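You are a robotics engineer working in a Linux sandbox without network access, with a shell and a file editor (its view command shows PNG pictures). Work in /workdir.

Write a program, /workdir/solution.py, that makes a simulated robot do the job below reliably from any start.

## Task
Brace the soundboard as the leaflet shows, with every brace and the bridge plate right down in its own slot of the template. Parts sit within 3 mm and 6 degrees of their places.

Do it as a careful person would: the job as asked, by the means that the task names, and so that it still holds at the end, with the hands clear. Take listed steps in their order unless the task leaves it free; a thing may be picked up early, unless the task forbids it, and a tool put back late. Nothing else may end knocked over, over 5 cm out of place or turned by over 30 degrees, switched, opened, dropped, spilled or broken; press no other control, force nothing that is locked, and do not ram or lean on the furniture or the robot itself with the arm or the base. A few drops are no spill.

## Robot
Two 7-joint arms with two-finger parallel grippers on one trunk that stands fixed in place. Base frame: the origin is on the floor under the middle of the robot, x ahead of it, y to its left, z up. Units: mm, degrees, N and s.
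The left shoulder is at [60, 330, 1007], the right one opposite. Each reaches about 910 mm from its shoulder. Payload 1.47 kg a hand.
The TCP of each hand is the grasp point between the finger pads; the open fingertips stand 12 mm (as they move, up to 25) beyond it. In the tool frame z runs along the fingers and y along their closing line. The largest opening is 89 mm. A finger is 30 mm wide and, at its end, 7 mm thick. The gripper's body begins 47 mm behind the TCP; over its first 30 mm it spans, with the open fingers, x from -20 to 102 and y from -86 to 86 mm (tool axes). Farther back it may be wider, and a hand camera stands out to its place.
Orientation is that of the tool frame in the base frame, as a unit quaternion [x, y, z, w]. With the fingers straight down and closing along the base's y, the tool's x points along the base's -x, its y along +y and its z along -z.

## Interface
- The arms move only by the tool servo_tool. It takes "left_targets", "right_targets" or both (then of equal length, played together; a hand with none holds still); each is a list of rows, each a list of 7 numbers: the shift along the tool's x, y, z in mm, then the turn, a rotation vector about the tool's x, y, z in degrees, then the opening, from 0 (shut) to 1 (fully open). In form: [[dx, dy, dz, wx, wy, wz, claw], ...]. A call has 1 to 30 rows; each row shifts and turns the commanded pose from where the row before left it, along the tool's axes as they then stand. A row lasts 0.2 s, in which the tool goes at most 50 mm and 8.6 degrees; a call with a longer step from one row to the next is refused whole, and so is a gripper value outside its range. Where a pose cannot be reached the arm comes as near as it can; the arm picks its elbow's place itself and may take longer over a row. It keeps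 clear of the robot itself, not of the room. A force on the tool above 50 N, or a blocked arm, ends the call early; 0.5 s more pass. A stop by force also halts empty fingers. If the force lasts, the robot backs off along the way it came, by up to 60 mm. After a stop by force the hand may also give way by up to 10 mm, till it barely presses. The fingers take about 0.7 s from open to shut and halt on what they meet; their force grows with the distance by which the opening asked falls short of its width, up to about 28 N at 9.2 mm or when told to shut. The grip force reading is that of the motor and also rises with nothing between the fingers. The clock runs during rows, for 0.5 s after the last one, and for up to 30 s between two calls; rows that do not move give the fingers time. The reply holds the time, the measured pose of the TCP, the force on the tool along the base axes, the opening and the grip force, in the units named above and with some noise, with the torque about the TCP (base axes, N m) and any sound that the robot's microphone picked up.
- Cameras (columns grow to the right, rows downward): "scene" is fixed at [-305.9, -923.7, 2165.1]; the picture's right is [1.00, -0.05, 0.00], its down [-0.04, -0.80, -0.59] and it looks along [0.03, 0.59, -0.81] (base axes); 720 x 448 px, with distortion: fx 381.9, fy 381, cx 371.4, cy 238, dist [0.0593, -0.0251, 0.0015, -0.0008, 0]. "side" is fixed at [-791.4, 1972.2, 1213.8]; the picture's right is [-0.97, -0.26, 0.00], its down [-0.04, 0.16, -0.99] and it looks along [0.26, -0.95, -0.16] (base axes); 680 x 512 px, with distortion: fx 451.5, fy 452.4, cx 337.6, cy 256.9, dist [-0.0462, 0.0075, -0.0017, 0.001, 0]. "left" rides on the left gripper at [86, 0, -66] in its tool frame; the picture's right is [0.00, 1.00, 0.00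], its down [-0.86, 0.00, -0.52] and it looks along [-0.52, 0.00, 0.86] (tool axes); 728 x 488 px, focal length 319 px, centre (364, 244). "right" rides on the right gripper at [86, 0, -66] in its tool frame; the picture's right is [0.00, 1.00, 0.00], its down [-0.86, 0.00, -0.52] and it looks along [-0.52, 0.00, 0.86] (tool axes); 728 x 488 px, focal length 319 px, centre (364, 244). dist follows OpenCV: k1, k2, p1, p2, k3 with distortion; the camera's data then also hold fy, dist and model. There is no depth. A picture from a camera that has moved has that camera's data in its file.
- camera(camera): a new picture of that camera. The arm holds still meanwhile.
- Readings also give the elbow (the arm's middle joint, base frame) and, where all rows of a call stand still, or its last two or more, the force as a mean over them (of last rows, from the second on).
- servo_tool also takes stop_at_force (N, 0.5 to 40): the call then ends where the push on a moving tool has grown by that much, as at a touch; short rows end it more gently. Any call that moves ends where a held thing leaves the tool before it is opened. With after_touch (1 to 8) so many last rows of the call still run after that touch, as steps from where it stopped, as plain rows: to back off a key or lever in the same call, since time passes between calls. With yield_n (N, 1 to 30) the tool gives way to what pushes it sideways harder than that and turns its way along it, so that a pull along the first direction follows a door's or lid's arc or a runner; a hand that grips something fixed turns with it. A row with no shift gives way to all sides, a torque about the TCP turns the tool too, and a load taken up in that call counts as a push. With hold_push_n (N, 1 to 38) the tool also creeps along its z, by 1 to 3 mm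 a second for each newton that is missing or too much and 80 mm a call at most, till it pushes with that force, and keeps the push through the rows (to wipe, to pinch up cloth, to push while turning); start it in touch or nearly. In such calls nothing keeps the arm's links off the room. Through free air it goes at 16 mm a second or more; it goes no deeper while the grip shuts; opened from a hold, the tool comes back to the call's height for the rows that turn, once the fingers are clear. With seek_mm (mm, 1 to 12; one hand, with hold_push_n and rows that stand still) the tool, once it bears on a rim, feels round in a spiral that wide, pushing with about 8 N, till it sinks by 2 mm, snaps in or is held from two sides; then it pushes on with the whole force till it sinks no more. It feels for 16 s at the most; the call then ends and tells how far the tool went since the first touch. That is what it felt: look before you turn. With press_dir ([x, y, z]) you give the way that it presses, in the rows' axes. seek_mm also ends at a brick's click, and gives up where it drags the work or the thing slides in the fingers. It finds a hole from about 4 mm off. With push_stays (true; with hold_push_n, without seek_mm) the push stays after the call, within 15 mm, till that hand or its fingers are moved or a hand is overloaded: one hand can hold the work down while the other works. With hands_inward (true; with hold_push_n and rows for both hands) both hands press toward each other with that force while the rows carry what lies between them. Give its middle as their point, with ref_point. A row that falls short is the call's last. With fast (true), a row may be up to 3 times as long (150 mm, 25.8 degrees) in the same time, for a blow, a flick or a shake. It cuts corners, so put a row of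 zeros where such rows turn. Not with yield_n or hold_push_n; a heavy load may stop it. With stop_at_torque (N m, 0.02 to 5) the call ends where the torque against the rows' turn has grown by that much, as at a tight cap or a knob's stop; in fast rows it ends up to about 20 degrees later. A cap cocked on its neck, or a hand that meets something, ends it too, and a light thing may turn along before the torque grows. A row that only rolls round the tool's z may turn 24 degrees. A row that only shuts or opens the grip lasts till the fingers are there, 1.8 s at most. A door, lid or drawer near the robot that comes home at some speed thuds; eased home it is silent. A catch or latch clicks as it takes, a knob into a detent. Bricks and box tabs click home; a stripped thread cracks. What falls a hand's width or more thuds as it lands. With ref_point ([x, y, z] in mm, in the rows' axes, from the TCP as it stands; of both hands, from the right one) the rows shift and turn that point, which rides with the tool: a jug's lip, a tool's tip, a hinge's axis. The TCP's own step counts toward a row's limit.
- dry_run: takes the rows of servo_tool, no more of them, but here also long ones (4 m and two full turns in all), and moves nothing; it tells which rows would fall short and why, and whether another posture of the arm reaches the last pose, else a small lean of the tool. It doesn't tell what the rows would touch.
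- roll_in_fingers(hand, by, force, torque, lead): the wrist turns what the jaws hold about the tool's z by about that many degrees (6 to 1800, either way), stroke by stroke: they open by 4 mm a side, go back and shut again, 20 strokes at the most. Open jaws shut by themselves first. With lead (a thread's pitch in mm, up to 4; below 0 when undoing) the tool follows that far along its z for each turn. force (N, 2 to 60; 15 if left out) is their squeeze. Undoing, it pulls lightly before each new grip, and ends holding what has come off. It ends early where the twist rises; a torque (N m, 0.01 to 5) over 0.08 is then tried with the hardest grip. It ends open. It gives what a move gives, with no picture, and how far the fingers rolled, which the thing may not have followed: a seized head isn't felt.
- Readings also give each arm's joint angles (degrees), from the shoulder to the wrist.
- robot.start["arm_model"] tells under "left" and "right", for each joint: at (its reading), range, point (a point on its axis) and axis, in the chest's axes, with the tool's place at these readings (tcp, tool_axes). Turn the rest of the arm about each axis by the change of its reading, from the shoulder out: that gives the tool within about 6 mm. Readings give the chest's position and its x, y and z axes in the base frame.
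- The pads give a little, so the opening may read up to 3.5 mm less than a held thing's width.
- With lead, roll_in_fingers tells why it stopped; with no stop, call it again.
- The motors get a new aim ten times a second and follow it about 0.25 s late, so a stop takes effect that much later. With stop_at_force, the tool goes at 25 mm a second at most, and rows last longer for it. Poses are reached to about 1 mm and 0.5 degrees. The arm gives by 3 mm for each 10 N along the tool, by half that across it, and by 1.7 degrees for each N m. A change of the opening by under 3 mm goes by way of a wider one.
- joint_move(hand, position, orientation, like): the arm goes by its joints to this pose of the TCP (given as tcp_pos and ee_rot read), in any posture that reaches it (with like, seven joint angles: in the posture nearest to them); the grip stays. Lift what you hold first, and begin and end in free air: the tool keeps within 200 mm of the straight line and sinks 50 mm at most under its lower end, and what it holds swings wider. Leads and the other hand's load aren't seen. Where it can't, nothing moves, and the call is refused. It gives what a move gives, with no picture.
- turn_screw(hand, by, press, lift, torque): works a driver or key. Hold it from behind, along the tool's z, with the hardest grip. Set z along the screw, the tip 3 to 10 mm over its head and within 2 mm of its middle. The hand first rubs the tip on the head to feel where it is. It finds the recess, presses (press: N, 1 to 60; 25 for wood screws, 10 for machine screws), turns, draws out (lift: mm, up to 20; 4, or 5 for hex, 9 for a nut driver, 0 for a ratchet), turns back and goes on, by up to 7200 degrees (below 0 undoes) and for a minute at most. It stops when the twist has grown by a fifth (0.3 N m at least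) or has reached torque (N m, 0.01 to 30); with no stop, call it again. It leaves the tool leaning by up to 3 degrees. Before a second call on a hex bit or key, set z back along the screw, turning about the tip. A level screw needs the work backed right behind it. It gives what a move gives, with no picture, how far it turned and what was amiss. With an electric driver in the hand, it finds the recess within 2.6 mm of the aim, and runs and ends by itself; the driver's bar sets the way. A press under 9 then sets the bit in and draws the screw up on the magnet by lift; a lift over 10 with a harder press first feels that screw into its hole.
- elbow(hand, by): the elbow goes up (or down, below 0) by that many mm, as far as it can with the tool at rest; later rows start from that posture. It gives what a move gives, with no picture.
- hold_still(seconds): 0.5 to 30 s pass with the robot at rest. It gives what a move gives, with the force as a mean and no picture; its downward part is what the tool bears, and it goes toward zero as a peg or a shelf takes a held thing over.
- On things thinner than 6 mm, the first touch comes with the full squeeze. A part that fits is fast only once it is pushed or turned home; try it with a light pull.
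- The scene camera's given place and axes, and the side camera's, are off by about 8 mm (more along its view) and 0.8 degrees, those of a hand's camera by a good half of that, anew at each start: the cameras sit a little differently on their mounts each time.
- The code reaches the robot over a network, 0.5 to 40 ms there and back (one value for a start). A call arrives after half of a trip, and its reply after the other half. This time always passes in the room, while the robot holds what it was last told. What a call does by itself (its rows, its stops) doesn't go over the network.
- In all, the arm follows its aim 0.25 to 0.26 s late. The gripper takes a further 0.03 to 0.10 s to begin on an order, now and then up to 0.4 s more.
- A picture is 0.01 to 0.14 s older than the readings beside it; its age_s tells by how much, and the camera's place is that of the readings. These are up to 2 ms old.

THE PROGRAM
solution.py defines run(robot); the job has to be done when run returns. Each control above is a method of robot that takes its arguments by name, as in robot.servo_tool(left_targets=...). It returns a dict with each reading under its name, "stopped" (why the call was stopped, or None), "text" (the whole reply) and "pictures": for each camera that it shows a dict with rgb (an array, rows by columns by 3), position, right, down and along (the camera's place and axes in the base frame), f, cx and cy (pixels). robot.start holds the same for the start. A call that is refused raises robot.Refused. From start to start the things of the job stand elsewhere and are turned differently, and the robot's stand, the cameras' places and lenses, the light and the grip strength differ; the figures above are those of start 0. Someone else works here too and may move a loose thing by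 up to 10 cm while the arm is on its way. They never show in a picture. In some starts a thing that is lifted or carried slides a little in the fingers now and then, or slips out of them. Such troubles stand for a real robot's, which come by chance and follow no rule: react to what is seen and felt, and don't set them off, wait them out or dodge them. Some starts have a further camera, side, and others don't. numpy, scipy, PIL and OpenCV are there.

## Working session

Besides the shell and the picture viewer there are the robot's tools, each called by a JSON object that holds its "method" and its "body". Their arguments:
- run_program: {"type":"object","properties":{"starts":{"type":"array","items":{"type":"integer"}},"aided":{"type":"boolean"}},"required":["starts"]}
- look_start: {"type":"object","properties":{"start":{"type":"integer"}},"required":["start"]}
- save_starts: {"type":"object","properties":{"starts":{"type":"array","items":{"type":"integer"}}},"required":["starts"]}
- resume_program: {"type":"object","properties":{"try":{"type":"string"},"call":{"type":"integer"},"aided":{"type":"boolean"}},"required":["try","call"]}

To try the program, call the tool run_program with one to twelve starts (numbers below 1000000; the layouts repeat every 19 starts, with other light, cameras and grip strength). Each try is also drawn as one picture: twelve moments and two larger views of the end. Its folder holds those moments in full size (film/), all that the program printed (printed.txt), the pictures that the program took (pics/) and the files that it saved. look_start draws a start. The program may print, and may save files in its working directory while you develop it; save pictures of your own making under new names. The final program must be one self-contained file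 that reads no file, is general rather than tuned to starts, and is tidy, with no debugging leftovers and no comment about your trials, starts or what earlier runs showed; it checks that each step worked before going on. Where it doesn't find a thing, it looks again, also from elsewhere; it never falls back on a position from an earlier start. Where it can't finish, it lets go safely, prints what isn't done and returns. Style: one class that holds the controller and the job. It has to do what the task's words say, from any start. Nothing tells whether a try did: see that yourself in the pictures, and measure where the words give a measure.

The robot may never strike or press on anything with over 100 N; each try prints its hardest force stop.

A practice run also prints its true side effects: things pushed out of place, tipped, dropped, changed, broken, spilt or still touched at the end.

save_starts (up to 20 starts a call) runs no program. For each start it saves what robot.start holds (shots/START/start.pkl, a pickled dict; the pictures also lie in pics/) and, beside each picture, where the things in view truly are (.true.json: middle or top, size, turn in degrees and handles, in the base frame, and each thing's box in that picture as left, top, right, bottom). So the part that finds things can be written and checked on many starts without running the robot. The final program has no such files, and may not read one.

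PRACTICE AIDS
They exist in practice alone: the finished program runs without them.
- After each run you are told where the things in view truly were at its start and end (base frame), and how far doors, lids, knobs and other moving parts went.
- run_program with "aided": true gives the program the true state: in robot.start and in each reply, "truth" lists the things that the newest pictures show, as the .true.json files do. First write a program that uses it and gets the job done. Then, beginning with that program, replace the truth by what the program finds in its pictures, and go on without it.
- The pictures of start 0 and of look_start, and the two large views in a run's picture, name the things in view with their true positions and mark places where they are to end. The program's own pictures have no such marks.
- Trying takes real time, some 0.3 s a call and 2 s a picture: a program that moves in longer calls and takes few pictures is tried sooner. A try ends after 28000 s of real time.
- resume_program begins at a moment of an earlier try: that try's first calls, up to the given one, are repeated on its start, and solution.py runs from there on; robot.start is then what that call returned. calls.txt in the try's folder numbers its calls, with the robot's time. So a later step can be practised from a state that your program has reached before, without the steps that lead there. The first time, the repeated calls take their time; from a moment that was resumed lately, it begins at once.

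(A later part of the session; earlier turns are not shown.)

```bash
cd /workdir; sed -n 1,520p solution.py
```

```text
"""Braces a guitar soundboard in the order of the leaflet.

Poses are 4x4 matrices in the template's frame: its origin is where the two long slots cross, on
the slots' floor, x points away from the robot and z up. A part's frame lies in the middle of its
underside, with x along it. Lengths are in mm, angles in degrees.
"""
import collections
import functools
import itertools
import re
from types import SimpleNamespace as Record

import cv2
import numpy as np
from numpy.linalg import inv, norm
from scipy.optimize import least_squares
from scipy.spatial.transform import Rotation

NOTCHED, BRIDGING, PLATE = "notched brace", "bridging brace", "bridge plate"
X_BRACES = (NOTCHED, BRIDGING)
# Length, width, height, length of the tapers and height of the ends.
SIZES = {
    NOTCHED: (356, 9, 16.7, 30, 9.8),
    BRIDGING: (356, 9, 16.7, 30, 9.8),
    PLATE: (132, 40, 3, 40, 0),
    "long tone bar": (205, 8, 16, 12.3, 8.6),
    "short tone bar": (160, 8, 16, 12.3, 8.6),
    "finger brace": (74, 8, 16, 10.3, 8.8),
    "wide brace": (230, 13, 16, 12.5, 9.2),
    "stub brace": (50, 8, 16, 7, 8.9),
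}
NOTCH_AT, NOTCH_WIDTH = 37.0, 10.0
# The template's slots in the leaflet's order: part, x, y, yaw.
SLOTS = [
    (NOTCHED, -26.15, 26.15, -45),
    (BRIDGING, 26.15, 26.15, -135),
    (PLATE, 0, 63, 0),
    ("long tone bar", -7.36, 147.59, 158.55),
    ("short tone bar", 43.47, 179.25, 158.55),
    ("finger brace", 90.6, 21.47, 155.17),
    ("finger brace", -90.6, 21.47, -155.17),
    ("wide brace", 0, -163.16, 0),
    ("stub brace", 125.68, 72.52, 155.17),
    ("stub brace", -125.68, 72.52, -155.17),
    ("stub brace", 64.05, -119.1, 90),
    ("stub brace", -64.05, -119.1, 90),
]
# Heights above the slots' floor.
BENCH, REST, BOARD, SLOT_WALL, TEMPLATE = -21.0, -7.0, -3.0, 3.25, 4.6
BOARD_X, BOARD_Y = (-196, 196), (-249, 268.5)
HALF_OUTLINE = np.array([(79, -227), (117, -206), (134, -172), (134, -138), (111, -65), (110, -39), (124, -1),
                         (161, 49), (181, 103), (180, 145), (156, 195), (112, 225), (73, 240), (30, 246)])
SOUNDHOLE_Y, SOUNDHOLE_RADIUS = -88, 52
LEAFLET_X, LEAFLET_HALF_WIDTH = 215, 260
# Colours are balanced so that the template has this brown; the plate's purple then exceeds this level.
TEMPLATE_BROWN, PLATE_PURPLE = np.array([1.27, 1, 0.79]), 0.08
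# Shifts along and across a slot at which a part that stays high is tried again.
ALONG = [(sign * shift, 0) for shift in (0.8, 1.6, 2.6, 3.6) for sign in (-1, 1)]
ACROSS = [(0, sign * shift) for shift in (0.7, 1.4) for sign in (-1, 1)]
# A search starts its fits this far above the height that the colours suggest, and seeks edges this far around.
FIT_STARTS = [(-2, 6), (0.5, 3), (5, 4)]
TILTS = (0, 6, 12, 18, 24, 30, 35, -6, -12, -18)
MAX_TRIES = 16
CARRY_HEIGHT, HANDOVER_HEIGHT, SWING_HEIGHT = 36, 75, 135
# How far the fingertips reach below the plate, and how much wider than a part they open to take it and to let it go.
PLATE_OVERREACH, GRASP_GAP, RELEASE_GAP = 3.5, 10, 7

HANDS = {"left": 1, "right": -1}
FULL_OPENING, FULL_SQUEEZE = 89.0, 10.0
FINGER_HALF_WIDTH = 15.0
# Points on a finger's outline: how far out from the pad's face, and how far up from the tip.
FINGER_PROFILE = [(0, 0), (7, 0), (7, 5), (12.5, 8.5), (14, 17)]
WRIST_TO_TCP, WRIST_OFFSET, MIN_STRETCH, MAX_STRETCH, DRAWN_IN = 247.0, 76.0, 300.0, 638.0, 460.0
CAMERA_MOUNT = np.array([[0, -0.8563, -0.5165, 86], [1, 0, 0, 0], [0, -0.5165, 0.8563, -66], [0, 0, 0, 1]])


def pose(at=(0, 0, 0), yaw=0, pitch=0, roll=0):
    matrix = np.eye(4)
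    matrix[:3, :3] = Rotation.from_euler("ZYX", [yaw, pitch, roll], degrees=True).as_matrix()
    matrix[:3, 3] = at
    return matrix


def twist(vector):
    """The pose for a shift followed by a rotation vector."""
    matrix = np.eye(4)
    matrix[:3, :3] = cv2.Rodrigues(np.radians(np.asarray(vector[3:], float)))[0]
    matrix[:3, 3] = vector[:3]
    return matrix


def untwist(matrix):
    return np.r_[matrix[:3, 3], Rotation.from_matrix(matrix[:3, :3]).as_rotvec(degrees=True)]


def apply(matrix, points):
    return np.asarray(points, float) @ matrix[:3, :3].T + matrix[:3, 3]


def raised(matrix, by):
    return pose((0, 0, by)) @ matrix


def at_least(matrix, height):
    return raised(matrix, max(0, height - matrix[2, 3]))


def wrap(angle):
    return (angle + 180) % 360 - 180


def bearing(vector):
    return np.degrees(np.arctan2(vector[1], vector[0]))


def tool_pose(at, heading, tilt=0):
    """Fingers down with the camera toward the heading; a positive tilt lifts the camera's side."""
    return pose(at, heading, -tilt, 180)


def heading_of(tool):
    return wrap(bearing(tool[:2, 1]) + 90)


def fingertip(opening):
    """How far the fingertips stand beyond the TCP."""
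    return np.sqrt(55 ** 2 - (opening - 18) ** 2 / 4) - 30


def tips_at(height, tilt, opening):
    """The tool's pose with the lowest edge of the fingertips at a height over the origin."""
    middle = (0.3 * tilt, 0, height + FINGER_HALF_WIDTH * np.sin(np.radians(abs(tilt))))
    return tool_pose(middle, 0, tilt) @ pose((0, 0, -fingertip(opening)))


def project(view, points):
    """Pixels of points given in the camera's frame."""
    return view.centre + view.f * points[..., :2] / np.maximum(points[..., 2:], 1)


def sample(image, pixels, outside=0.0):
    pixels = pixels.astype(np.float32)
    return cv2.remap(image, pixels[..., 0], pixels[..., 1], cv2.INTER_LINEAR, borderValue=outside)


def grid(xs, ys, z):
    x, y = np.meshgrid(xs, ys)
    return np.stack([x, y, np.full(x.shape, float(z))], -1)


def plan_outline(kind, margin=0.0):
    """A part's outline from above, counterclockwise."""
    length, width, _, taper, _ = SIZES[kind]
    x, y = length / 2 + margin, width / 2 + margin
    if kind == PLATE:
        return np.array([(taper - x + 0.6 * margin, -y), (x - taper - 0.6 * margin, -y),
                         (x + 1.4 * margin, y), (-x - 1.4 * margin, y)])
    return np.array([(-x, -y), (x, -y), (x, y), (-x, y)])


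def draw_outline(image, kind, at, margin, value):
    """Fills a part's outline in a plan with 2 mm to the pixel and the origin in its middle."""
    ring = apply(at, np.c_[plan_outline(kind, margin), np.zeros(4)])[:, :2]
    cv2.fillPoly(image, [np.int32((ring / 2 + np.array(image.shape[::-1]) // 2) * 16)], value, shift=4)


def roll_of(at):
    return np.degrees(np.arctan2(at[2, 1], at[2, 2]))


def quarter_turns(kind, at):
    """By how many quarter turns about its length a brace is off upright."""
    return 0 if kind == PLATE else round(roll_of(at) / 90) % 4


def squared(kind, at):
    """A brace's pose once upright fingers have squeezed it: rolled about its middle till a face is level."""
    middle = pose((0, 0, SIZES[kind][2] / 2))
    return at if kind == PLATE else at @ middle @ pose(roll=90 * quarter_turns(kind, at) - roll_of(at)) @ inv(middle)


def underside(kind, quarters):
    """The frame of the face that a part lies on after so many quarter turns, and its width and height then."""
    width, height = SIZES[kind][1:3]
    across, tall = (height, width) if quarters % 2 else (width, height)
    return pose((0, 0, height / 2), roll=-90 * quarters) @ pose((0, 0, -tall / 2)), across, tall


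def distance_to(part, points):
    """How far points are from a part's bounding box."""
    size = np.array(SIZES[part.kind][:3])
    return norm(np.maximum(np.abs(apply(inv(part.pose), points) - (0, 0, size[2] / 2)) - size / 2, 0), axis=-1)


def distance_to_board(points):
    points, (low, high) = np.asarray(points)[..., :2], np.array([BOARD_X, BOARD_Y]).T
    return norm(points - np.clip(points, low, high), axis=-1)


def on_board(points):
    return distance_to_board(points) == 0


def at_leaflet(points):
    x, y, z = np.moveaxis(points, -1, 0)
    return (x > np.where(z < BOARD, LEAFLET_X, BOARD_X[1])) & (np.abs(y) < LEAFLET_HALF_WIDTH)


def in_air(at):
    return at[2, 3] > HANDOVER_HEIGHT - 15


@functools.lru_cache(None)
def template_distances():
    """The distance from the template in a plan with 1 mm to the pixel and the origin at 300, 300."""
    free = np.ones((601, 601), np.uint8)
    cv2.fillPoly(free, [np.int32(np.r_[HALF_OUTLINE, HALF_OUTLINE[::-1] * (-1, 1)] + 300)], 0)
    cv2.circle(free, (300, 300 + SOUNDHOLE_Y), SOUNDHOLE_RADIUS, 1, -1)
    return cv2.distanceTransform(free, cv2.DIST_L2, 5)


def distance_to_steps(points):
    """How far points are from the edge of the board or the template that rises above them."""
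    template = sample(template_distances(), points[None, :, :2] + 300, 100)[0]
    return np.select([points[:, 2] < BOARD - 1.5, points[:, 2] < TEMPLATE - 1.5],
                     [distance_to_board(points), template], np.inf)


def spread(start, end, spacing, inset):
    length = norm(end - start)
    inset = min(inset, length / 3)
    steps = np.linspace(inset, length - inset, int(np.clip(length / spacing, 3, 100))) / length
    return start + steps[:, None] * (end - start)


@functools.lru_cache(None)
def solid_edges(kind):
    """Points on a part's edges, the edges' directions and the normals of the two faces at each."""
    length, width, height, taper, end = SIZES[kind]
    if kind == PLATE:
        ring, depth = np.c_[plan_outline(kind), np.zeros(4)], np.array([0.0, 0, height])
    else:
        x = length / 2
        profile = [(-x, 0), (x, 0), (x, end), (x - taper, height), (taper - x, height), (-x, end)]
        ring, depth = np.array([(u, width / 2, h) for u, h in profile]), np.array([0.0, -width, 0])
    cap, following = depth / norm(depth), np.roll(ring, -1, 0)
    sides = np.cross(following - ring, cap)
    sides /= norm(sides, axis=1, keepdims=True)
    rows = []
    for a, b, side, before in zip(ring, following, sides, np.roll(sides, 1, 0)):
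        for start, stop, faces in ((a, b, (side, -cap)), (a + depth, b + depth, (side, cap)),
                                   (a, a + depth, (side, before))):
            rows += [(p, (stop - start) / norm(stop - start), *faces) for p in spread(start, stop, 3, 2)]
    return np.array(rows).transpose(1, 0, 2)


def outline_edges(kind, eye, _up):
    """A part's outline as seen from eye: points, directions along and directions outward."""
    points, along, first, second = solid_edges(kind)
    keep = (((eye - points) * first).sum(1) > 0) != (((eye - points) * second).sum(1) > 0)
    return points[keep], along[keep], (first + second)[keep]


def top_edges(kind, eye, up):
    """The rims of a part's upward faces, which are lit best."""
    points, along, first, second = solid_edges(kind)
    swap = (second @ up > first @ up)[:, None]
    upper, lower = np.where(swap, second, first), np.where(swap, first, second)
    sight = (eye - points) / norm(eye - points, axis=1, keepdims=True)
    keep = (upper @ up > 0.6) & ((upper - lower) @ up > 0.5) & ((sight * upper).sum(1) > 0.25)
    outward = lower - upper * (lower * upper).sum(1, keepdims=True)
    return points[keep], along[keep], outward[keep]


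@functools.lru_cache(None)
def slot_rims():
    rows = []
    for kind, x, y, yaw in SLOTS:
        ring = apply(pose((x, y, 0), yaw), np.c_[plan_outline(kind, 0.5), np.zeros(4)])
        for a, b in zip(ring, np.roll(ring, -1, 0)):
            along = (b - a) / norm(b - a)
            rows += [(p, along, np.cross(along, (0, 0, 1))) for p in spread(a, b, 5, 4) if norm(p) > 16]
    return np.array(rows).transpose(1, 0, 2)


def slot_edges(eye, _up):
    """Where the slots' floor ends for the eye: under a near wall's top, at a far wall's foot."""
    points, along, outward = slot_rims()
    slant = ((eye - points) * outward).sum(1) / eye[2]
    points = points + np.outer(slant > 0, (0, 0, SLOT_WALL))
    keep = (slant < 0.9) & (slant > -1.2)
    return points[keep], along[keep], outward[keep]


def probes(kind, height):
    """The shifts to try for a brace that stays at a height.

    Once the bridging brace straddles the notched one, a shift along its length would tip that over.
    """
    if kind == BRIDGING:
        return ALONG if height > 12 else ACROSS * 2
    return sorted(ALONG + ACROSS, key=norm)


def cues_for(kind, at):
    """The edges by which a part is recognised, each with the signal that falls off across them."""
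    outline, top = functools.partial(outline_edges, kind), functools.partial(top_edges, kind)
    ends = apply(at, [(SIZES[kind][0] * share, 0, 0) for share in (-0.5, 0, 0.5)])
    return [(outline, "purple") if kind == PLATE else (top, "pale")] + [(outline, "warm")] * (not on_board(ends).any())


def trace(view, image, to_camera, edges, reach):
    """Seeks across each model edge, within reach mm, the place where the image falls off most."""
    points, along, outward = edges
    local = apply(to_camera, points)
    pixels = project(view, local)
    seen = (local[:, 2] > 25) & (sample(view.clear, pixels[None])[0] > 0.99) if len(points) else []
    if not np.any(seen):
        return None
    points, pixels, scale = points[seen], pixels[seen], view.f / local[seen, 2]
    tangent = project(view, apply(to_camera, points + along[seen])) - pixels
    tangent /= norm(tangent, axis=1, keepdims=True) + 1e-9
    normal = tangent[:, ::-1] * (1, -1)
    away = project(view, apply(to_camera, points + outward[seen])) - pixels
    normal *= np.sign((normal * away).sum(1, keepdims=True))
    span = np.maximum(reach * scale, 1.8)
    offsets = span[:, None] * np.linspace(-1, 1, 33)
    line = pixels[:, None] + offsets[..., None] * normal[:, None]
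    fall = sum(sample(image, line + (k * tangent - normal)[:, None])
               - sample(image, line + (k * tangent + normal)[:, None]) for k in (-1, 0, 1)) / 3
    peak, rows = fall.argmax(1), np.arange(len(fall))
    found = (peak > 0) & (peak < 32) & (fall.max(1) > 0.04)
    peak = np.clip(peak, 1, 31)
    a, b, c = (fall[rows, peak + k] for k in (-1, 0, 1))
    offset = offsets[rows, peak] + span / 32 * np.clip((a - c) / np.minimum(a - 2 * b + c, -1e-6), -1, 1)
    return Record(view=view, points=points, normal=normal, scale=scale, found=found, offset=offset,
                  pixels=pixels + offset[:, None] * normal)


def fit_edges(cues, guess, views, freedom, reaches=(3, 1.5, 1)):
    """Moves a model till its edges lie on those of the pictures.

    freedom says how far each of the pose's six components may be off. Gives the pose, the share
    of the best cue's points in view that the pictures bear out, and the number of such points.
    """
    freedom = np.asarray(freedom, float)
    free, change = freedom > 0, np.zeros(6)

    def traces(model, signal, reach):
        placed = guess @ twist(change)
        for view in views:
            to_camera = inv(view.camera) @ placed
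            edges = model(inv(to_camera)[:3, 3], placed[2, :3])
            result = trace(view, getattr(view, signal), to_camera, edges, reach)
            if result:
                yield result

    def residuals(values, seen, softness):
        change[free] = values
        placed = guess @ twist(change)
        errors = [((project(t.view, apply(inv(t.view.camera) @ placed, t.points)) - t.pixels)
                   * t.normal).sum(1)[t.found] / softness for t in seen]
        return np.concatenate(errors + [values / freedom[free]])

    def verdict(model, signal):
        bleed = 0.7 * (signal == "purple")
        return [good for t in traces(model, signal, 1.5 + bleed)
                for good in t.found & (np.abs(t.offset) < 0.6 + bleed + 0.35 * t.scale)]

    for reach in reaches:
        arguments = ([t for cue in cues for t in traces(*cue, reach)], 0.25 + 0.15 * reach)
        change[free] = least_squares(residuals, change[free], args=arguments, loss="soft_l1", max_nfev=12).x
    verdicts = [verdict(*cue) for cue in cues]
    return Record(pose=guess @ twist(change), support=max(sum(v) / max(len(v), 1) for v in verdicts),
                  count=int(max(map(sum, verdicts))))


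def opened(mask, size):
    return cv2.morphologyEx(mask.astype(np.uint8), cv2.MORPH_OPEN, np.ones((size, size)))


def blobs(mask, places):
    """The places of each patch of a mask; patches a notch's width apart count as one."""
    count, labels = cv2.connectedComponents(cv2.dilate(mask, np.ones((15, 15))))
    return [places[(labels == label) & (mask > 0)] for label in range(1, count)]


def bars(points):
    """Splits points of a plan into straight bars and yields each one's middle, yaw and length."""
    turns = np.radians(np.arange(0, 180))
    while len(points) > 120:
        across = points @ np.array([-np.sin(turns), np.cos(turns)])
        low = across.min(0)
        counts = [np.convolve(np.bincount(column.astype(int), minlength=9), np.ones(9), "valid")
                  for column in (across - low).T]
        best = int(np.argmax([c.max() for c in counts]))
        member = np.abs(across[:, best] - low[best] - counts[best].argmax() - 4.5) < 6
        for _ in range(3):
            centre = points[member].mean(0)
            axes = np.linalg.svd(points[member] - centre, full_matrices=False)[2]
            u, v = ((points - centre) @ axes.T).T
            inside = np.sort(u[np.abs(v) < 4])
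            run, bridged = (max(np.split(inside, np.flatnonzero(np.diff(inside) > gap) + 1), key=len)
                            for gap in (3, NOTCH_WIDTH + 5))
            if abs(np.ptp(bridged) - SIZES[BRIDGING][0]) < 10:
                run = bridged
            member = (np.abs(v) < 11) & (u >= run[0] - 2) & (u <= run[-1] + 2)
        yield centre + axes[0] * (run[0] + run[-1]) / 2, bearing(axes[0]), run[-1] - run[0] + 1
        points = points[~member]


def best_matches(plan, kind, count):
    """The places where a plan, with 2 mm to the pixel, looks most like a part: score, column, row and yaw."""
    yaws = np.arange(0, 360, 6) if kind == PLATE else np.arange(0, 180, 2)
    scores = []
    for yaw in yaws:
        pattern = np.zeros((SIZES[kind][0] // 4 * 2 + 31,) * 2, np.float32)
        for shift, margin, value in ((0, 13, -0.3), (-14, 2, -1), (14, 2, -1), (0, 5, 0), (0, 0, 1)):
            draw_outline(pattern, kind, pose(yaw=yaw) @ pose((shift, 0, 0)), margin, value)
        scores.append(cv2.filter2D(plan, -1, pattern / pattern.clip(0).sum(), borderType=cv2.BORDER_CONSTANT))
    score, turn = np.max(scores, 0), np.argmax(scores, 0)
    for _ in range(count):
        _, best, _, (u, v) = cv2.minMaxLoc(score)
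        if best > 0.15:
            yield best, u, v, yaws[turn[v, u]]
        cv2.circle(score, (u, v), 6 + SIZES[kind][0] // 12, 0, -1)


class Bracer:
    """Finds the template and the parts with the hand cameras and sets each part into its slot."""

    def __init__(self, robot):
        self.robot = robot
        self.readings = dict(robot.start)
        self.opening = {hand: FULL_OPENING for hand in HANDS}
        self.mount = {hand: CAMERA_MOUNT.copy() for hand in HANDS}
        self.gains = {hand: np.ones(3, np.float32) for hand in HANDS}
        self.shoulder = {hand: np.add(robot.start["chest position"], robot.start["arm_model"][hand]["point"][0])
                         for hand in HANDS}
        self.template = {hand: np.eye(4) for hand in HANDS}
        self.aim = {hand: self.measured(hand) for hand in HANDS}
        self.parked = set()
        self.loose = []
        self.placed = []
        self.failed = []
        self.dragged = []

    # ---- Moving ----

    def measured(self, hand):
        """The tool's pose in the base frame."""
        matrix = np.eye(4)
        matrix[:3, :3] = Rotation.from_quat(self.readings[hand + "_ee_rot"]).as_matrix()
        matrix[:3, 3] = self.readings[hand + "_tcp_pos"]
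        return matrix

    def tool(self, hand):
        return inv(self.template[hand]) @ self.measured(hand)

    def loaded(self, hand):
        return self.readings[hand + "_gripper_width"] > self.opening[hand] + 3

    def azimuth(self, hand, target):
        return bearing(target[:3, 3] - self.shoulder[hand])

    def from_shoulder(self, hand, spot):
        return spot - apply(inv(self.template[hand]), self.shoulder[hand])

    def strain(self, hand, tool):
        """How far the arm stretches and the wrist rolls for a pose of the tool."""
        target = self.template[hand] @ tool
        wrist = target[:3, 3] - WRIST_TO_TCP * target[:3, 2] - self.shoulder[hand]
        axial = wrist @ target[:3, 2]
        stretch = np.hypot(axial, np.sqrt(wrist @ wrist - axial ** 2) - WRIST_OFFSET)
        return stretch, abs(wrap(heading_of(target) - self.azimuth(hand, target)))

    def rows(self, hand, targets, step, turn, level):
        """Rows that take the tool through the targets without passing the wrist's end stop.

        With level, the tool swings about the vertical, as a held part needs; else about its own axis.
        """
        here = self.aim[hand]
        facing = self.azimuth(hand, here) + HANDS[hand] * self.readings[hand + "_joint angles"][6]
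        heading = facing + wrap(heading_of(here) - facing)
        rows = []
        for target in targets:
            start, target = here, self.template[hand] @ target
            azimuth = self.azimuth(hand, target)
            swing = wrap(heading_of(target) - heading)
            if abs(heading + swing - azimuth) > 190:
                swing -= 360 * np.sign(heading + swing - azimuth)
            unswung = inv(start) @ pose(yaw=-swing) @ target if level else target @ pose(yaw=swing) @ inv(start)
            lean = untwist(unswung)[3:]
            shift = target[:3, 3] - start[:3, 3]
            count = int(np.ceil(max(norm(shift) / step, (abs(swing) + norm(lean)) / turn, 1)))
            for share in np.arange(1, count + 1) / count:
                leaning, swinging = twist(np.r_[0, 0, 0, share * lean]), pose(yaw=share * swing)
                there = swinging @ start @ leaning if level else leaning @ start @ inv(swinging)
                there[:3, 3] = start[:3, 3] + share * shift
                rows.append([*map(float, untwist(inv(here) @ there)), self.opening[hand] / FULL_OPENING])
                here = there
            heading += swing
        return rows

    def servo(self, hand, rows, **options):
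        """Plays rows and keeps track of the commanded pose; tells whether they ran to their end."""
        for first in range(0, len(rows), 30):
            batch = rows[first:first + 30]
            self.readings.update(self.robot.servo_tool(**{hand + "_targets": batch}, **options))
            path = list(itertools.accumulate([twist(row[:6]) for row in batch], np.matmul, initial=self.aim[hand]))
            actual, stopped = self.measured(hand), self.readings["stopped"]
            if stopped:
                row = re.search(r"row (\d+).*on the row's line", stopped)
                path.append(actual)
                if row:
                    start, step = path[int(row[1]) - 1], np.array(batch[int(row[1]) - 1][:6])
                    share = untwist(inv(start) @ actual)[:3] @ step[:3] / max(step[:3] @ step[:3], 0.01)
                    path[-1] = start @ twist(np.r_[share * step[:3], np.clip(share, 0, 1) * step[3:]])
            error = untwist(inv(path[-1]) @ actual)
            astray = "out of reach" in self.readings["text"] or norm(error[:3]) > 7 or norm(error[3:]) > 3
```

{"method": "run_program", "body": {"starts": [3000,3001,3002,3003,3004,3005,3006,3007,3008,3009,3010,3011]}}

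```text
start 3000: the program ran to its end; ended at 580 s after 387 calls; force stops 0; side effects: none; picture: runs/035_start3000/film.png
truly, at the start (base frame, mm): notched brace middle [621.0, 176.0, 748.0], turned 5.0 degrees; bridging brace middle [645.0, -406.0, 748.0], turned 0.0 degrees; wide brace middle [656.0, 245.0, 748.0], turned -7.0 degrees; long tone bar middle [619.0, 405.0, 748.0], turned 15.0 degrees; short tone bar middle [534.0, 320.0, 748.0], turned 4.0 degrees; finger brace middle [529.0, -434.0, 748.0], turned 3.0 degrees; stub brace middle [552.0, -484.0, 748.0], turned 6.0 degrees; stub brace middle [682.0, -467.0, 748.0], turned 25.0 degrees; finger brace middle [467.0, -536.0, 748.0], turned -117.0 degrees; stub brace middle [480.0, -473.0, 748.0], turned -4.0 degrees; stub brace middle [672.0, -514.0, 748.0], turned -21.0 degrees; bridge plate middle [624.0, -594.0, 755.0], turned -96.0 degrees
truly, at the end (base frame, mm): notched brace middle [594.0, -104.0, 769.0], turned -45.0 degrees; bridging brace middle [647.0, -104.0, 769.0], turned -135.0 degrees; wide brace middle [620.0, -293.0, 769.0], turned 0.0 degrees; long tone bar middle [613.0, 17.0, 769.0], turned -21.0 degrees; short tone bar middle [664.0, 49.0, 769.0], turned -21.0 degrees; finger brace middle [711.0, -108.0, 769.0], turned -25.0 degrees; stub brace middle [684.0, -249.0, 769.0], turned 90.0 degrees; stub brace middle [494.0, -58.0, 769.0], turned 25.0 degrees; finger brace middle [530.0, -109.0, 769.0], turned -155.0 degrees; stub brace middle [556.0, -249.0, 769.0], turned -90.0 degrees; stub brace middle [746.0, -57.0, 769.0], turned -25.0 degrees; bridge plate middle [620.0, -67.0, 762.0], turned -90.0 degrees; plate rest middle [625.0,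 -594.0, 747.0], turned -96.0 degrees
All the parts are down in their slots.

start 3001: the program ran to its end; ended at 530 s after 360 calls; force stops 0; side effects: none; picture: runs/035_start3001/film.png
truly, at the start (base frame, mm): notched brace middle [666.0, 239.0, 748.0], turned -3.0 degrees; bridging brace middle [631.0, -379.0, 748.0], turned 3.0 degrees; wide brace middle [540.0, 275.0, 748.0], turned 0.0 degrees; long tone bar middle [723.0, 307.0, 748.0], turned -180.0 degrees; short tone bar middle [611.0, 414.0, 748.0], turned -175.0 degrees; finger brace middle [479.0, -441.0, 748.0], turned 15.0 degrees; stub brace middle [569.0, -419.0, 748.0], turned 7.0 degrees; stub brace middle [650.0, -415.0, 748.0], turned 0.0 degrees; finger brace middle [475.0, -486.0, 748.0], turned 178.0 degrees; stub brace middle [565.0, -455.0, 748.0], turned -9.0 degrees; stub brace middle [754.0, -417.0, 748.0], turned -176.0 degrees; bridge plate middle [505.0, -551.0, 755.0], turned -85.0 degrees
truly, at the end (base frame, mm): notched brace middle [594.0, -54.0, 769.0], turned -45.0 degrees; bridging brace middle [646.0, -53.0, 769.0], turned -135.0 degrees; wide brace middle [620.0, -243.0, 769.0], turned 0.0 degrees; long tone bar middle [613.0, 67.0, 769.0], turned 159.0 degrees; short tone bar middle [664.0, 99.0, 769.0], turned 158.0 degrees; finger brace middle [530.0, -59.0, 769.0], turned 25.0 degrees; stub brace middle [495.0, -7.0, 769.0], turned 25.0 degrees; stub brace middle [684.0, -199.0, 769.0], turned -90.0 degrees; finger brace middle [711.0, -58.0, 769.0], turned 155.0 degrees; stub brace middle [746.0, -8.0, 769.0], turned -25.0 degrees; stub brace middle [556.0, -199.0, 769.0], turned -90.0 degrees; bridge plate middle [620.0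, -17.0, 762.0], turned -90.0 degrees; plate rest middle [505.0, -551.0, 747.0], turned -85.0 degrees
All the parts are down in their slots.

start 3002: the program ran to its end; ended at 535 s after 354 calls; force stops 0; side effects: none; picture: runs/035_start3002/film.png
truly, at the start (base frame, mm): notched brace middle [626.0, 371.0, 748.0], turned -2.0 degrees; bridging brace middle [628.0, -217.0, 748.0], turned -1.0 degrees; wide brace middle [578.0, 431.0, 748.0], turned -1.0 degrees; long tone bar middle [590.0, 474.0, 748.0], turned 0.0 degrees; short tone bar middle [503.0, 595.0, 748.0], turned -82.0 degrees; finger brace middle [550.0, -277.0, 748.0], turned -64.0 degrees; stub brace middle [614.0, -262.0, 748.0], turned -6.0 degrees; stub brace middle [700.0, -265.0, 748.0], turned 10.0 degrees; finger brace middle [499.0, -376.0, 748.0], turned -3.0 degrees; stub brace middle [643.0, -349.0, 748.0], turned -16.0 degrees; stub brace middle [772.0, -291.0, 748.0], turned 10.0 degrees; bridge plate middle [661.0, -415.0, 755.0], turned -98.0 degrees; plate rest middle [661.0, -415.0, 747.0], turned -98.0 degrees
truly, at the end (base frame, mm): notched brace middle [643.0, 96.0, 769.0], turned -45.0 degrees; bridging brace middle [696.0, 97.0, 769.0], turned -135.0 degrees; wide brace middle [670.0, -93.0, 769.0], turned 0.0 degrees; long tone bar middle [663.0, 217.0, 769.0], turned -21.0 degrees; short tone bar middle [714.0, 249.0, 769.0], turned -21.0 degrees; finger brace middle [761.0, 92.0, 769.0], turned -25.0 degrees; stub brace middle [796.0, 143.0, 769.0], turned -25.0 degrees; stub brace middle [544.0, 143.0, 769.0], turned 25.0 degrees; finger brace middle [580.0, 92.0, 769.0], turned 25.0 degrees; stub brace middle [606.0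, -49.0, 769.0], turned -90.0 degrees; stub brace middle [734.0, -49.0, 769.0], turned 90.0 degrees; bridge plate middle [670.0, 133.0, 762.0], turned -90.0 degrees; plate rest middle [661.0, -415.0, 747.0], turned -98.0 degrees; clamp bar middle [820.0, -740.0, 748.0], turned -90.0 degrees
All the parts are down in their slots.

start 3003: the program ran to its end; ended at 602 s after 397 calls; force stops 0; side effects: none; picture: runs/035_start3003/film.png
truly, at the start (base frame, mm): notched brace middle [589.0, 314.0, 748.0], turned -1.0 degrees; bridging brace middle [619.0, -262.0, 748.0], turned -1.0 degrees; wide brace middle [541.0, 371.0, 748.0], turned 2.0 degrees; long tone bar middle [637.0, 446.0, 748.0], turned -3.0 degrees; short tone bar middle [643.0, 555.0, 748.0], turned -145.0 degrees; finger brace middle [442.0, -327.0, 748.0], turned -10.0 degrees; stub brace middle [576.0, -301.0, 748.0], turned 5.0 degrees; stub brace middle [723.0, -296.0, 748.0], turned -6.0 degrees; finger brace middle [452.0, -360.0, 748.0], turned -4.0 degrees; stub brace middle [559.0, -353.0, 748.0], turned -12.0 degrees; stub brace middle [683.0, -394.0, 748.0], turned 5.0 degrees; bridge plate middle [525.0, -427.0, 755.0], turned -69.0 degrees
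truly, at the end (base frame, mm): notched brace middle [594.0, 47.0, 769.0], turned -45.0 degrees; bridging brace middle [646.0, 47.0, 769.0], turned -135.0 degrees; wide brace middle [620.0, -143.0, 769.0], turned 0.0 degrees; long tone bar middle [613.0, 168.0, 769.0], turned -21.0 degrees; short tone bar middle [663.0, 200.0, 769.0], turned 159.0 degrees; finger brace middle [710.0, 41.0, 769.0], turned -25.0 degrees; stub brace middle [494.0, 93.0, 769.0], turned 25.0 degrees; stub brace middle [684.0, -99.0, 769.0], turned -90.0 degrees; finger brace middle [530.0, 42.0, 769.0], turned 25.0 degrees; stub brace middle [745.0, 92.0, 769.0], turned -25.0 degrees; stub brace middle [556.0, -99.0, 769.0], turned 90.0 degrees; bridge plate middle [620.0, 83.0, 762.0], turned -90.0 degrees; plate rest middle [525.0, -427.0, 747.0], turned -69.0 degrees; clamp bar middle [770.0, -790.0, 748.0], turned -90.0 degrees
All the parts are down in their slots.

start 3004: the program ran to its end; ended at 722 s after 459 calls; force stops 0; side effects: none; picture: runs/035_start3004/film.png
truly, at the start (base frame, mm): notched brace middle [639.0, 282.0, 748.0], turned -2.0 degrees; bridging brace middle [638.0, -308.0, 748.0], turned 3.0 degrees; wide brace middle [626.0, 320.0, 748.0], turned 2.0 degrees; long tone bar middle [590.0, 361.0, 748.0], turned -4.0 degrees; short tone bar middle [546.0, 473.0, 748.0], turned -179.0 degrees; finger brace middle [491.0, -375.0, 748.0], turned 3.0 degrees; stub brace middle [595.0, -375.0, 748.0], turned 6.0 degrees; stub brace middle [696.0, -366.0, 748.0], turned 20.0 degrees; finger brace middle [476.0, -455.0, 748.0], turned 101.0 degrees; stub brace middle [583.0, -446.0, 748.0], turned -19.0 degrees; stub brace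 middle [790.0, -433.0, 748.0], turned -14.0 degrees; bridge plate middle [699.0, -490.0, 755.0], turned -98.0 degrees
truly, at the end (base frame, mm): notched brace middle [644.0, -4.0, 769.0], turned -45.0 degrees; bridging brace middle [696.0, -3.0, 769.0], turned -135.0 degrees; wide brace middle [670.0, -193.0, 769.0], turned 0.0 degrees; long tone bar middle [663.0, 118.0, 769.0], turned -22.0 degrees; short tone bar middle [713.0, 149.0, 769.0], turned 159.0 degrees; finger brace middle [580.0, -8.0, 769.0], turned 25.0 degrees; stub brace middle [734.0, -149.0, 769.0], turned 90.0 degrees; stub brace middle [545.0, 43.0, 769.0], turned 25.0 degrees; finger brace middle [761.0, -8.0, 769.0], turned 155.0 degrees; stub brace middle [606.0, -149.0, 769.0], turned -90.0 degrees; bridge plate middle [669.0, 33.0, 762.0], turned -90.0 degrees; plate rest middle [699.0, -490.0, 747.0], turned -98.0 degrees
All the parts are down in their slots.

start 3005: the program ran to its end; ended at 613 s after 415 calls; force stops 0; side effects: none; picture: runs/035_start3005/film.png
truly, at the start (base frame, mm): notched brace middle [613.0, 335.0, 748.0], turned 4.0 degrees; bridging brace middle [701.0, -271.0, 748.0], turned -1.0 degrees; wide brace middle [548.0, 376.0, 748.0], turned -1.0 degrees; long tone bar middle [764.0, 436.0, 748.0], turned 14.0 degrees; short tone bar middle [607.0, 558.0, 748.0], turned -92.0 degrees; finger brace middle [438.0, -292.0, 748.0], turned -25.0 degrees; stub brace middle [560.0, -309.0, 748.0], turned -9.0 degrees; stub brace middle [647.0, -315.0, 748.0], turned 22.0 degrees; finger brace middle [476.0, -356.0, 748.0], turned 159.0 degrees; stub brace middle [565.0, -360.0, 748.0], turned 10.0 degrees; stub brace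 middle [675.0, -357.0, 748.0], turned 12.0 degrees; bridge plate middle [625.0, -454.0, 755.0], turned -71.0 degrees; plate rest middle [625.0, -454.0, 747.0], turned -71.0 degrees
truly, at the end (base frame, mm): notched brace middle [594.0, 46.0, 769.0], turned -45.0 degrees; bridging brace middle [646.0, 47.0, 769.0], turned -135.0 degrees; wide brace middle [620.0, -143.0, 769.0], turned 0.0 degrees; long tone bar middle [613.0, 168.0, 769.0], turned -22.0 degrees; short tone bar middle [664.0, 199.0, 769.0], turned -21.0 degrees; finger brace middle [711.0, 41.0, 769.0], turned -25.0 degrees; stub brace middle [746.0, 92.0, 769.0], turned -25.0 degrees; stub brace middle [494.0, 93.0, 769.0], turned 25.0 degrees; finger brace middle [529.0, 41.0, 769.0], turned -155.0 degrees; stub brace middle [556.0, -99.0, 769.0], turned 90.0 degrees; stub brace middle [684.0, -99.0, 769.0], turned 90.0 degrees; bridge plate middle [619.0, 83.0, 762.0], turned -90.0 degrees; plate rest middle [625.0, -454.0, 747.0], turned -71.0 degrees; clamp bar middle [770.0, -790.0, 748.0], turned -90.0 degrees
All the parts are down in their slots.

start 3006: the program ran to its end; ended at 595 s after 387 calls; force stops 0; side effects: none; picture: runs/035_start3006/film.png
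truly, at the start (base frame, mm): notched brace middle [577.0, 288.0, 748.0], turned -178.0 degrees; bridging brace middle [677.0, -323.0, 748.0], turned 2.0 degrees; wide brace middle [536.0, 323.0, 748.0], turned -2.0 degrees; long tone bar middle [605.0, 501.0, 748.0], turned 174.0 degrees; short tone bar middle [507.0, 402.0, 748.0], turned 169.0 degrees; finger brace middle [450.0, -367.0, 748.0], turned 6.0 degrees; stub brace middle [534.0, -358.0, 748.0], turned 3.0 degrees; stub brace middle [614.0, -378.0, 748.0], turned -14.0 degrees; finger brace middle [479.0, -422.0, 748.0], turned -6.0 degrees; stub brace middle [656.0, -448.0, 748.0], turned 1.0 degrees; stub brace middle [761.0, -402.0, 748.0], turned -22.0 degrees; bridge plate middle [625.0, -531.0, 755.0], turned -54.0 degrees
truly, at the end (base frame, mm): notched brace middle [593.0, -4.0, 769.0], turned -45.0 degrees; bridging brace middle [646.0, -4.0, 769.0], turned -135.0 degrees; wide brace middle [620.0, -193.0, 769.0], turned 180.0 degrees; long tone bar middle [612.0, 118.0, 769.0], turned 159.0 degrees; short tone bar middle [664.0, 149.0, 769.0], turned 159.0 degrees; finger brace middle [710.0, -9.0, 769.0], turned 155.0 degrees; stub brace middle [495.0, 43.0, 769.0], turned 25.0 degrees; stub brace middle [684.0, -149.0, 769.0], turned -90.0 degrees; finger brace middle [530.0, -9.0, 769.0], turned 25.0 degrees; stub brace middle [556.0, -149.0, 769.0], turned 90.0 degrees; stub brace middle [745.0, 43.0, 769.0], turned -25.0 degrees; bridge plate middle [620.0, 33.0, 762.0], turned -90.0 degrees; plate rest middle [624.0, -530.0, 747.0], turned -54.0 degrees
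All the parts are down in their slots.

start 3007: the program ran to its end; ended at 604 s after 399 calls; force stops 0; side effects: none; picture: runs/035_start3007/film.png
truly, at the start (base frame, mm): notched brace middle [652.0, 219.0, 748.0], turned -176.0 degrees; bridging brace middle [710.0, -368.0, 748.0], turned 0.0 degrees; wide brace middle [598.0, 286.0, 748.0], turned -177.0 degrees; long tone bar middle [657.0, 357.0, 748.0], turned -8.0 degrees; short tone bar middle [596.0, 464.0, 748.0], turned 37.0 degrees; finger brace middle [505.0, -427.0, 748.0], turned -9.0 degrees; stub brace middle [631.0, -435.0, 748.0], turned -4.0 degrees; stub brace middle [776.0, -434.0, 748.0], turned -39.0 degrees; finger brace middle [493.0, -491.0, 748.0], turned -29.0 degrees; stub brace middle [576.0, -499.0, 748.0], turned -14.0 degrees; stub brace middle [784.0, -485.0, 748.0], turned 13.0 degrees; bridge plate middle [701.0, -576.0, 755.0], turned -111.0 degrees; plate rest middle [701.0, -576.0, 747.0], turned -111.0 degrees
truly, at the end (base frame, mm): notched brace middle [644.0, -54.0, 769.0], turned -45.0 degrees; bridging brace middle [696.0, -54.0, 769.0], turned -135.0 degrees; wide brace middle [670.0, -243.0, 769.0], turned 180.0 degrees; long tone bar middle [663.0, 67.0, 769.0], turned -21.0 degrees; short tone bar middle [713.0, 100.0, 769.0], turned -21.0 degrees; finger brace middle [760.0, -58.0, 769.0], turned 155.0 degrees; stub brace middle [545.0, -8.0, 769.0], turned 25.0 degrees; finger brace middle [580.0, -58.0, 769.0], turned 25.0 degrees; stub brace middle [796.0, -7.0, 769.0], turned -25.0 degrees; stub brace middle [606.0, -199.0, 769.0], turned 90.0 degrees; bridge plate middle [670.0, -17.0, 762.0], turned -90.0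 degrees; plate rest middle [701.0, -576.0, 747.0], turned -111.0 degrees
All the parts are down in their slots.

start 3008: the program ran to its end; ended at 593 s after 390 calls; force stops 0; side effects: none; picture: runs/035_start3008/film.png
truly, at the start (base frame, mm): notched brace middle [639.0, 271.0, 748.0], turned 4.0 degrees; bridging brace middle [680.0, -311.0, 748.0], turned -2.0 degrees; wide brace middle [603.0, 329.0, 748.0], turned 1.0 degrees; long tone bar middle [707.0, 399.0, 748.0], turned -175.0 degrees; short tone bar middle [685.0, 488.0, 748.0], turned 39.0 degrees; finger brace middle [524.0, -368.0, 748.0], turned -47.0 degrees; stub brace middle [594.0, -364.0, 748.0], turned 4.0 degrees; stub brace middle [750.0, -352.0, 748.0], turned -10.0 degrees; finger brace middle [503.0, -473.0, 748.0], turned -164.0 degrees; stub brace middle [622.0, -445.0, 748.0], turned 11.0 degrees; stub brace middle [793.0, -396.0, 748.0], turned 11.0 degrees; bridge plate middle [766.0, -510.0, 755.0], turned -76.0 degrees
truly, at the end (base frame, mm): notched brace middle [644.0, -4.0, 769.0], turned -45.0 degrees; bridging brace middle [697.0, -4.0, 769.0], turned -135.0 degrees; wide brace middle [670.0, -193.0, 769.0], turned 0.0 degrees; long tone bar middle [663.0, 117.0, 769.0], turned 158.0 degrees; short tone bar middle [714.0, 149.0, 769.0], turned -21.0 degrees; finger brace middle [761.0, -9.0, 769.0], turned -25.0 degrees; stub brace middle [796.0, 42.0, 769.0], turned -25.0 degrees; stub brace middle [734.0, -149.0, 769.0], turned 90.0 degrees; finger brace middle [580.0, -8.0, 769.0], turned -155.0 degrees; stub brace middle [545.0, 43.0, 769.0], turned 25.0 degrees; stub brace middle [606.0, -149.0, 769.0], turned 90.0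 degrees; bridge plate middle [669.0, 33.0, 762.0], turned -90.0 degrees; plate rest middle [766.0, -510.0, 747.0], turned -76.0 degrees
All the parts are down in their slots.

start 3009: the program ran to its end; ended at 563 s after 369 calls; force stops 0; side effects: none; picture: runs/035_start3009/film.png
truly, at the start (base frame, mm): notched brace middle [604.0, 386.0, 748.0], turned -1.0 degrees; bridging brace middle [632.0, -213.0, 748.0], turned 1.0 degrees; wide brace middle [562.0, 440.0, 748.0], turned -2.0 degrees; long tone bar middle [626.0, 494.0, 748.0], turned 12.0 degrees; short tone bar middle [504.0, 591.0, 748.0], turned -16.0 degrees; finger brace middle [543.0, -339.0, 748.0], turned 4.0 degrees; stub brace middle [487.0, -276.0, 748.0], turned 26.0 degrees; stub brace middle [682.0, -290.0, 748.0], turned 11.0 degrees; finger brace middle [468.0, -366.0, 748.0], turned 71.0 degrees; stub brace middle [577.0, -282.0, 748.0], turned -23.0 degrees; stub brace middle [766.0, -343.0, 748.0], turned -73.0 degrees; bridge plate middle [586.0, -415.0, 755.0], turned -96.0 degrees; plate rest middle [586.0, -415.0, 747.0], turned -96.0 degrees
truly, at the end (base frame, mm): notched brace middle [594.0, 96.0, 769.0], turned -45.0 degrees; bridging brace middle [647.0, 96.0, 769.0], turned -135.0 degrees; wide brace middle [620.0, -93.0, 769.0], turned 0.0 degrees; long tone bar middle [612.0, 218.0, 769.0], turned -22.0 degrees; short tone bar middle [664.0, 250.0, 769.0], turned -21.0 degrees; finger brace middle [530.0, 92.0, 769.0], turned 25.0 degrees; stub brace middle [494.0, 143.0, 769.0], turned 25.0 degrees; stub brace middle [684.0, -49.0, 769.0], turned 90.0 degrees; finger brace middle [711.0, 91.0, 769.0], turned 155.0 degrees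; stub brace middle [746.0, 142.0, 769.0], turned -25.0 degrees; stub brace middle [556.0, -49.0, 769.0], turned -90.0 degrees; bridge plate middle [619.0, 133.0, 762.0], turned -90.0 degrees; plate rest middle [586.0, -415.0, 747.0], turned -96.0 degrees; clamp bar middle [770.0, -740.0, 748.0], turned -90.0 degrees
All the parts are down in their slots.

start 3010: the program ran to its end; ended at 560 s after 378 calls; force stops 0; side effects: none; picture: runs/035_start3010/film.png
truly, at the start (base frame, mm): notched brace middle [542.0, 175.0, 748.0], turned -4.0 degrees; bridging brace middle [656.0, -403.0, 748.0], turned -1.0 degrees; wide brace middle [495.0, 217.0, 748.0], turned 0.0 degrees; long tone bar middle [474.0, 256.0, 748.0], turned 2.0 degrees; short tone bar middle [550.0, 387.0, 748.0], turned 117.0 degrees; finger brace middle [509.0, -440.0, 748.0], turned -2.0 degrees; stub brace middle [525.0, -473.0, 748.0], turned 8.0 degrees; stub brace middle [635.0, -471.0, 748.0], turned 11.0 degrees; finger brace middle [406.0, -496.0, 748.0], turned 25.0 degrees; stub brace middle [434.0, -414.0, 748.0], turned -3.0 degrees; stub brace middle [650.0, -526.0, 748.0], turned -32.0 degrees; bridge plate middle [490.0, -575.0, 755.0], turned -88.0 degrees
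truly, at the end (base frame, mm): notched brace middle [544.0, -104.0, 769.0], turned -45.0 degrees; bridging brace middle [596.0, -103.0, 769.0], turned -135.0 degrees; wide brace middle [570.0, -293.0, 769.0], turned 0.0 degrees; long tone bar middle [562.0, 17.0, 769.0], turned -21.0 degrees; short tone bar middle [614.0, 49.0, 769.0], turned 159.0 degrees; finger brace middle [661.0, -109.0, 769.0], turned -25.0 degrees; stub brace middle [634.0, -249.0, 769.0], turned 90.0 degrees; stub brace middle [445.0, -57.0, 769.0], turned 25.0 degrees; finger brace middle [479.0, -108.0, 769.0], turned 25.0 degrees; stub brace middle [506.0, -249.0, 769.0], turned -90.0 degrees; stub brace middle [696.0, -58.0, 769.0], turned -25.0 degrees; bridge plate middle [570.0, -67.0, 762.0], turned -90.0 degrees; plate rest middle [490.0, -575.0, 747.0], turned -88.0 degrees
All the parts are down in their slots.

start 3011: the program ran to its end; ended at 766 s after 465 calls; force stops 0; side effects: none; picture: runs/035_start3011/film.png
truly, at the start (base frame, mm): notched brace middle [674.0, 331.0, 748.0], turned 5.0 degrees; bridging brace middle [730.0, -253.0, 748.0], turned 0.0 degrees; wide brace middle [569.0, 397.0, 748.0], turned -1.0 degrees; long tone bar middle [670.0, 433.0, 748.0], turned 180.0 degrees; short tone bar middle [614.0, 510.0, 748.0], turned -147.0 degrees; finger brace middle [503.0, -314.0, 748.0], turned 15.0 degrees; stub brace middle [629.0, -285.0, 748.0], turned 11.0 degrees; stub brace middle [734.0, -310.0, 748.0], turned 15.0 degrees; finger brace middle [525.0, -409.0, 748.0], turned 121.0 degrees; stub brace middle [598.0, -378.0, 748.0], turned 21.0 degrees; stub brace middle [696.0, -379.0, 748.0], turned -5.0 degrees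; bridge plate middle [677.0, -458.0, 755.0], turned -63.0 degrees
truly, at the end (base frame, mm): notched brace middle [644.0, 46.0, 769.0], turned -45.0 degrees; bridging brace middle [697.0, 46.0, 769.0], turned -135.0 degrees; wide brace middle [670.0, -143.0, 769.0], turned 0.0 degrees; long tone bar middle [662.0, 168.0, 769.0], turned 158.0 degrees; short tone bar middle [714.0, 200.0, 769.0], turned 159.0 degrees; finger brace middle [579.0, 41.0, 769.0], turned 25.0 degrees; stub brace middle [606.0, -99.0, 769.0], turned 90.0 degrees; stub brace middle [734.0, -99.0, 769.0], turned 90.0 degrees; finger brace middle [760.0, 41.0, 769.0], turned 155.0 degrees; stub brace middle [545.0, 93.0, 769.0], turned 24.0 degrees; stub brace middle [795.0, 92.0, 769.0], turned -25.0 degrees; bridge plate middle [670.0, 83.0, 762.0], turned -90.0 degrees; plate rest middle [677.0, -458.0, 747.0], turned -63.0 degrees
All the parts are down in their slots.
```

```bash
cd /workdir; for s in 3000 3001 3002 3003 3004 3005 3006 3007 3008 3009 3010 3011; do echo $s $(ls runs/035_start$s/pics/*.png | wc -l); done; ls runs/035_start3004; ls runs/035_start3004/pics | grep png | tr '\n' ' '; echo; head -30 runs/035_start3004/calls.txt
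```

```text
3000 73
3001 68
3002 66
3003 74
3004 82
3005 74
3006 70
3007 74
3008 71
3009 66
3010 67
3011 76
calls.txt
film
film.png
pics
printed.txt
solution.py
000_left.png 000_right.png 000_scene.png 000_side.png 007_right.png 010_right.png 014_right.png 017_right.png 021_right.png 024_right.png 028_right.png 031_right.png 035_right.png 038_right.png 043_left.png 047_left.png 051_left.png 054_left.png 058_left.png 061_left.png 065_left.png 068_left.png 072_left.png 075_left.png 080_left.png 098_left.png 102_left.png 108_right.png 137_right.png 141_right.png 145_right.png 163_right.png 166_right.png 171_right.png 192_right.png 195_right.png 201_left.png 217_left.png 221_left.png 225_left.png 243_left.png 246_left.png 251_right.png 268_right.png 271_right.png 275_right.png 296_right.png 299_right.png 304_left.png 313_left.png 316_left.png 319_left.png 322_left.png 326_left.png 335_left.png 338_left.png 341_left.png 344_left.png 349_left.png 365_left.png 368_left.png 373_right.png 390_left.png 406_left.png 409_left.png 414_right.png 432_right.png 435_right.png 439_right.png 455_right.png 458_right.png 462_right.png 477_right.png 480_right.png 483_right.png 486_right.png 489_right.png 492_right.png 496_left.png 500_left.png 503_left.png 506_left.png 
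1 6.8 s servo_tool
2 13.3 s servo_tool
3 14.8 s servo_tool
4 15.8 s hold_still
5 15.8 s camera
6 17.2 s servo_tool
7 18.2 s hold_still
8 18.2 s camera
9 22.0 s servo_tool
10 23.0 s hold_still
11 23.0 s camera
12 24.6 s servo_tool
13 25.6 s hold_still
14 25.6 s camera
15 28.6 s servo_tool
16 29.6 s hold_still
17 29.6 s camera
18 30.9 s servo_tool
19 31.9 s hold_still
20 31.9 s camera
21 34.7 s servo_tool
22 35.7 s hold_still
23 35.7 s camera
24 37.3 s servo_tool
25 38.3 s hold_still
26 38.3 s camera
27 43.5 s servo_tool
28 44.5 s hold_still
29 44.5 s camera
30 46.2 s servo_tool
```

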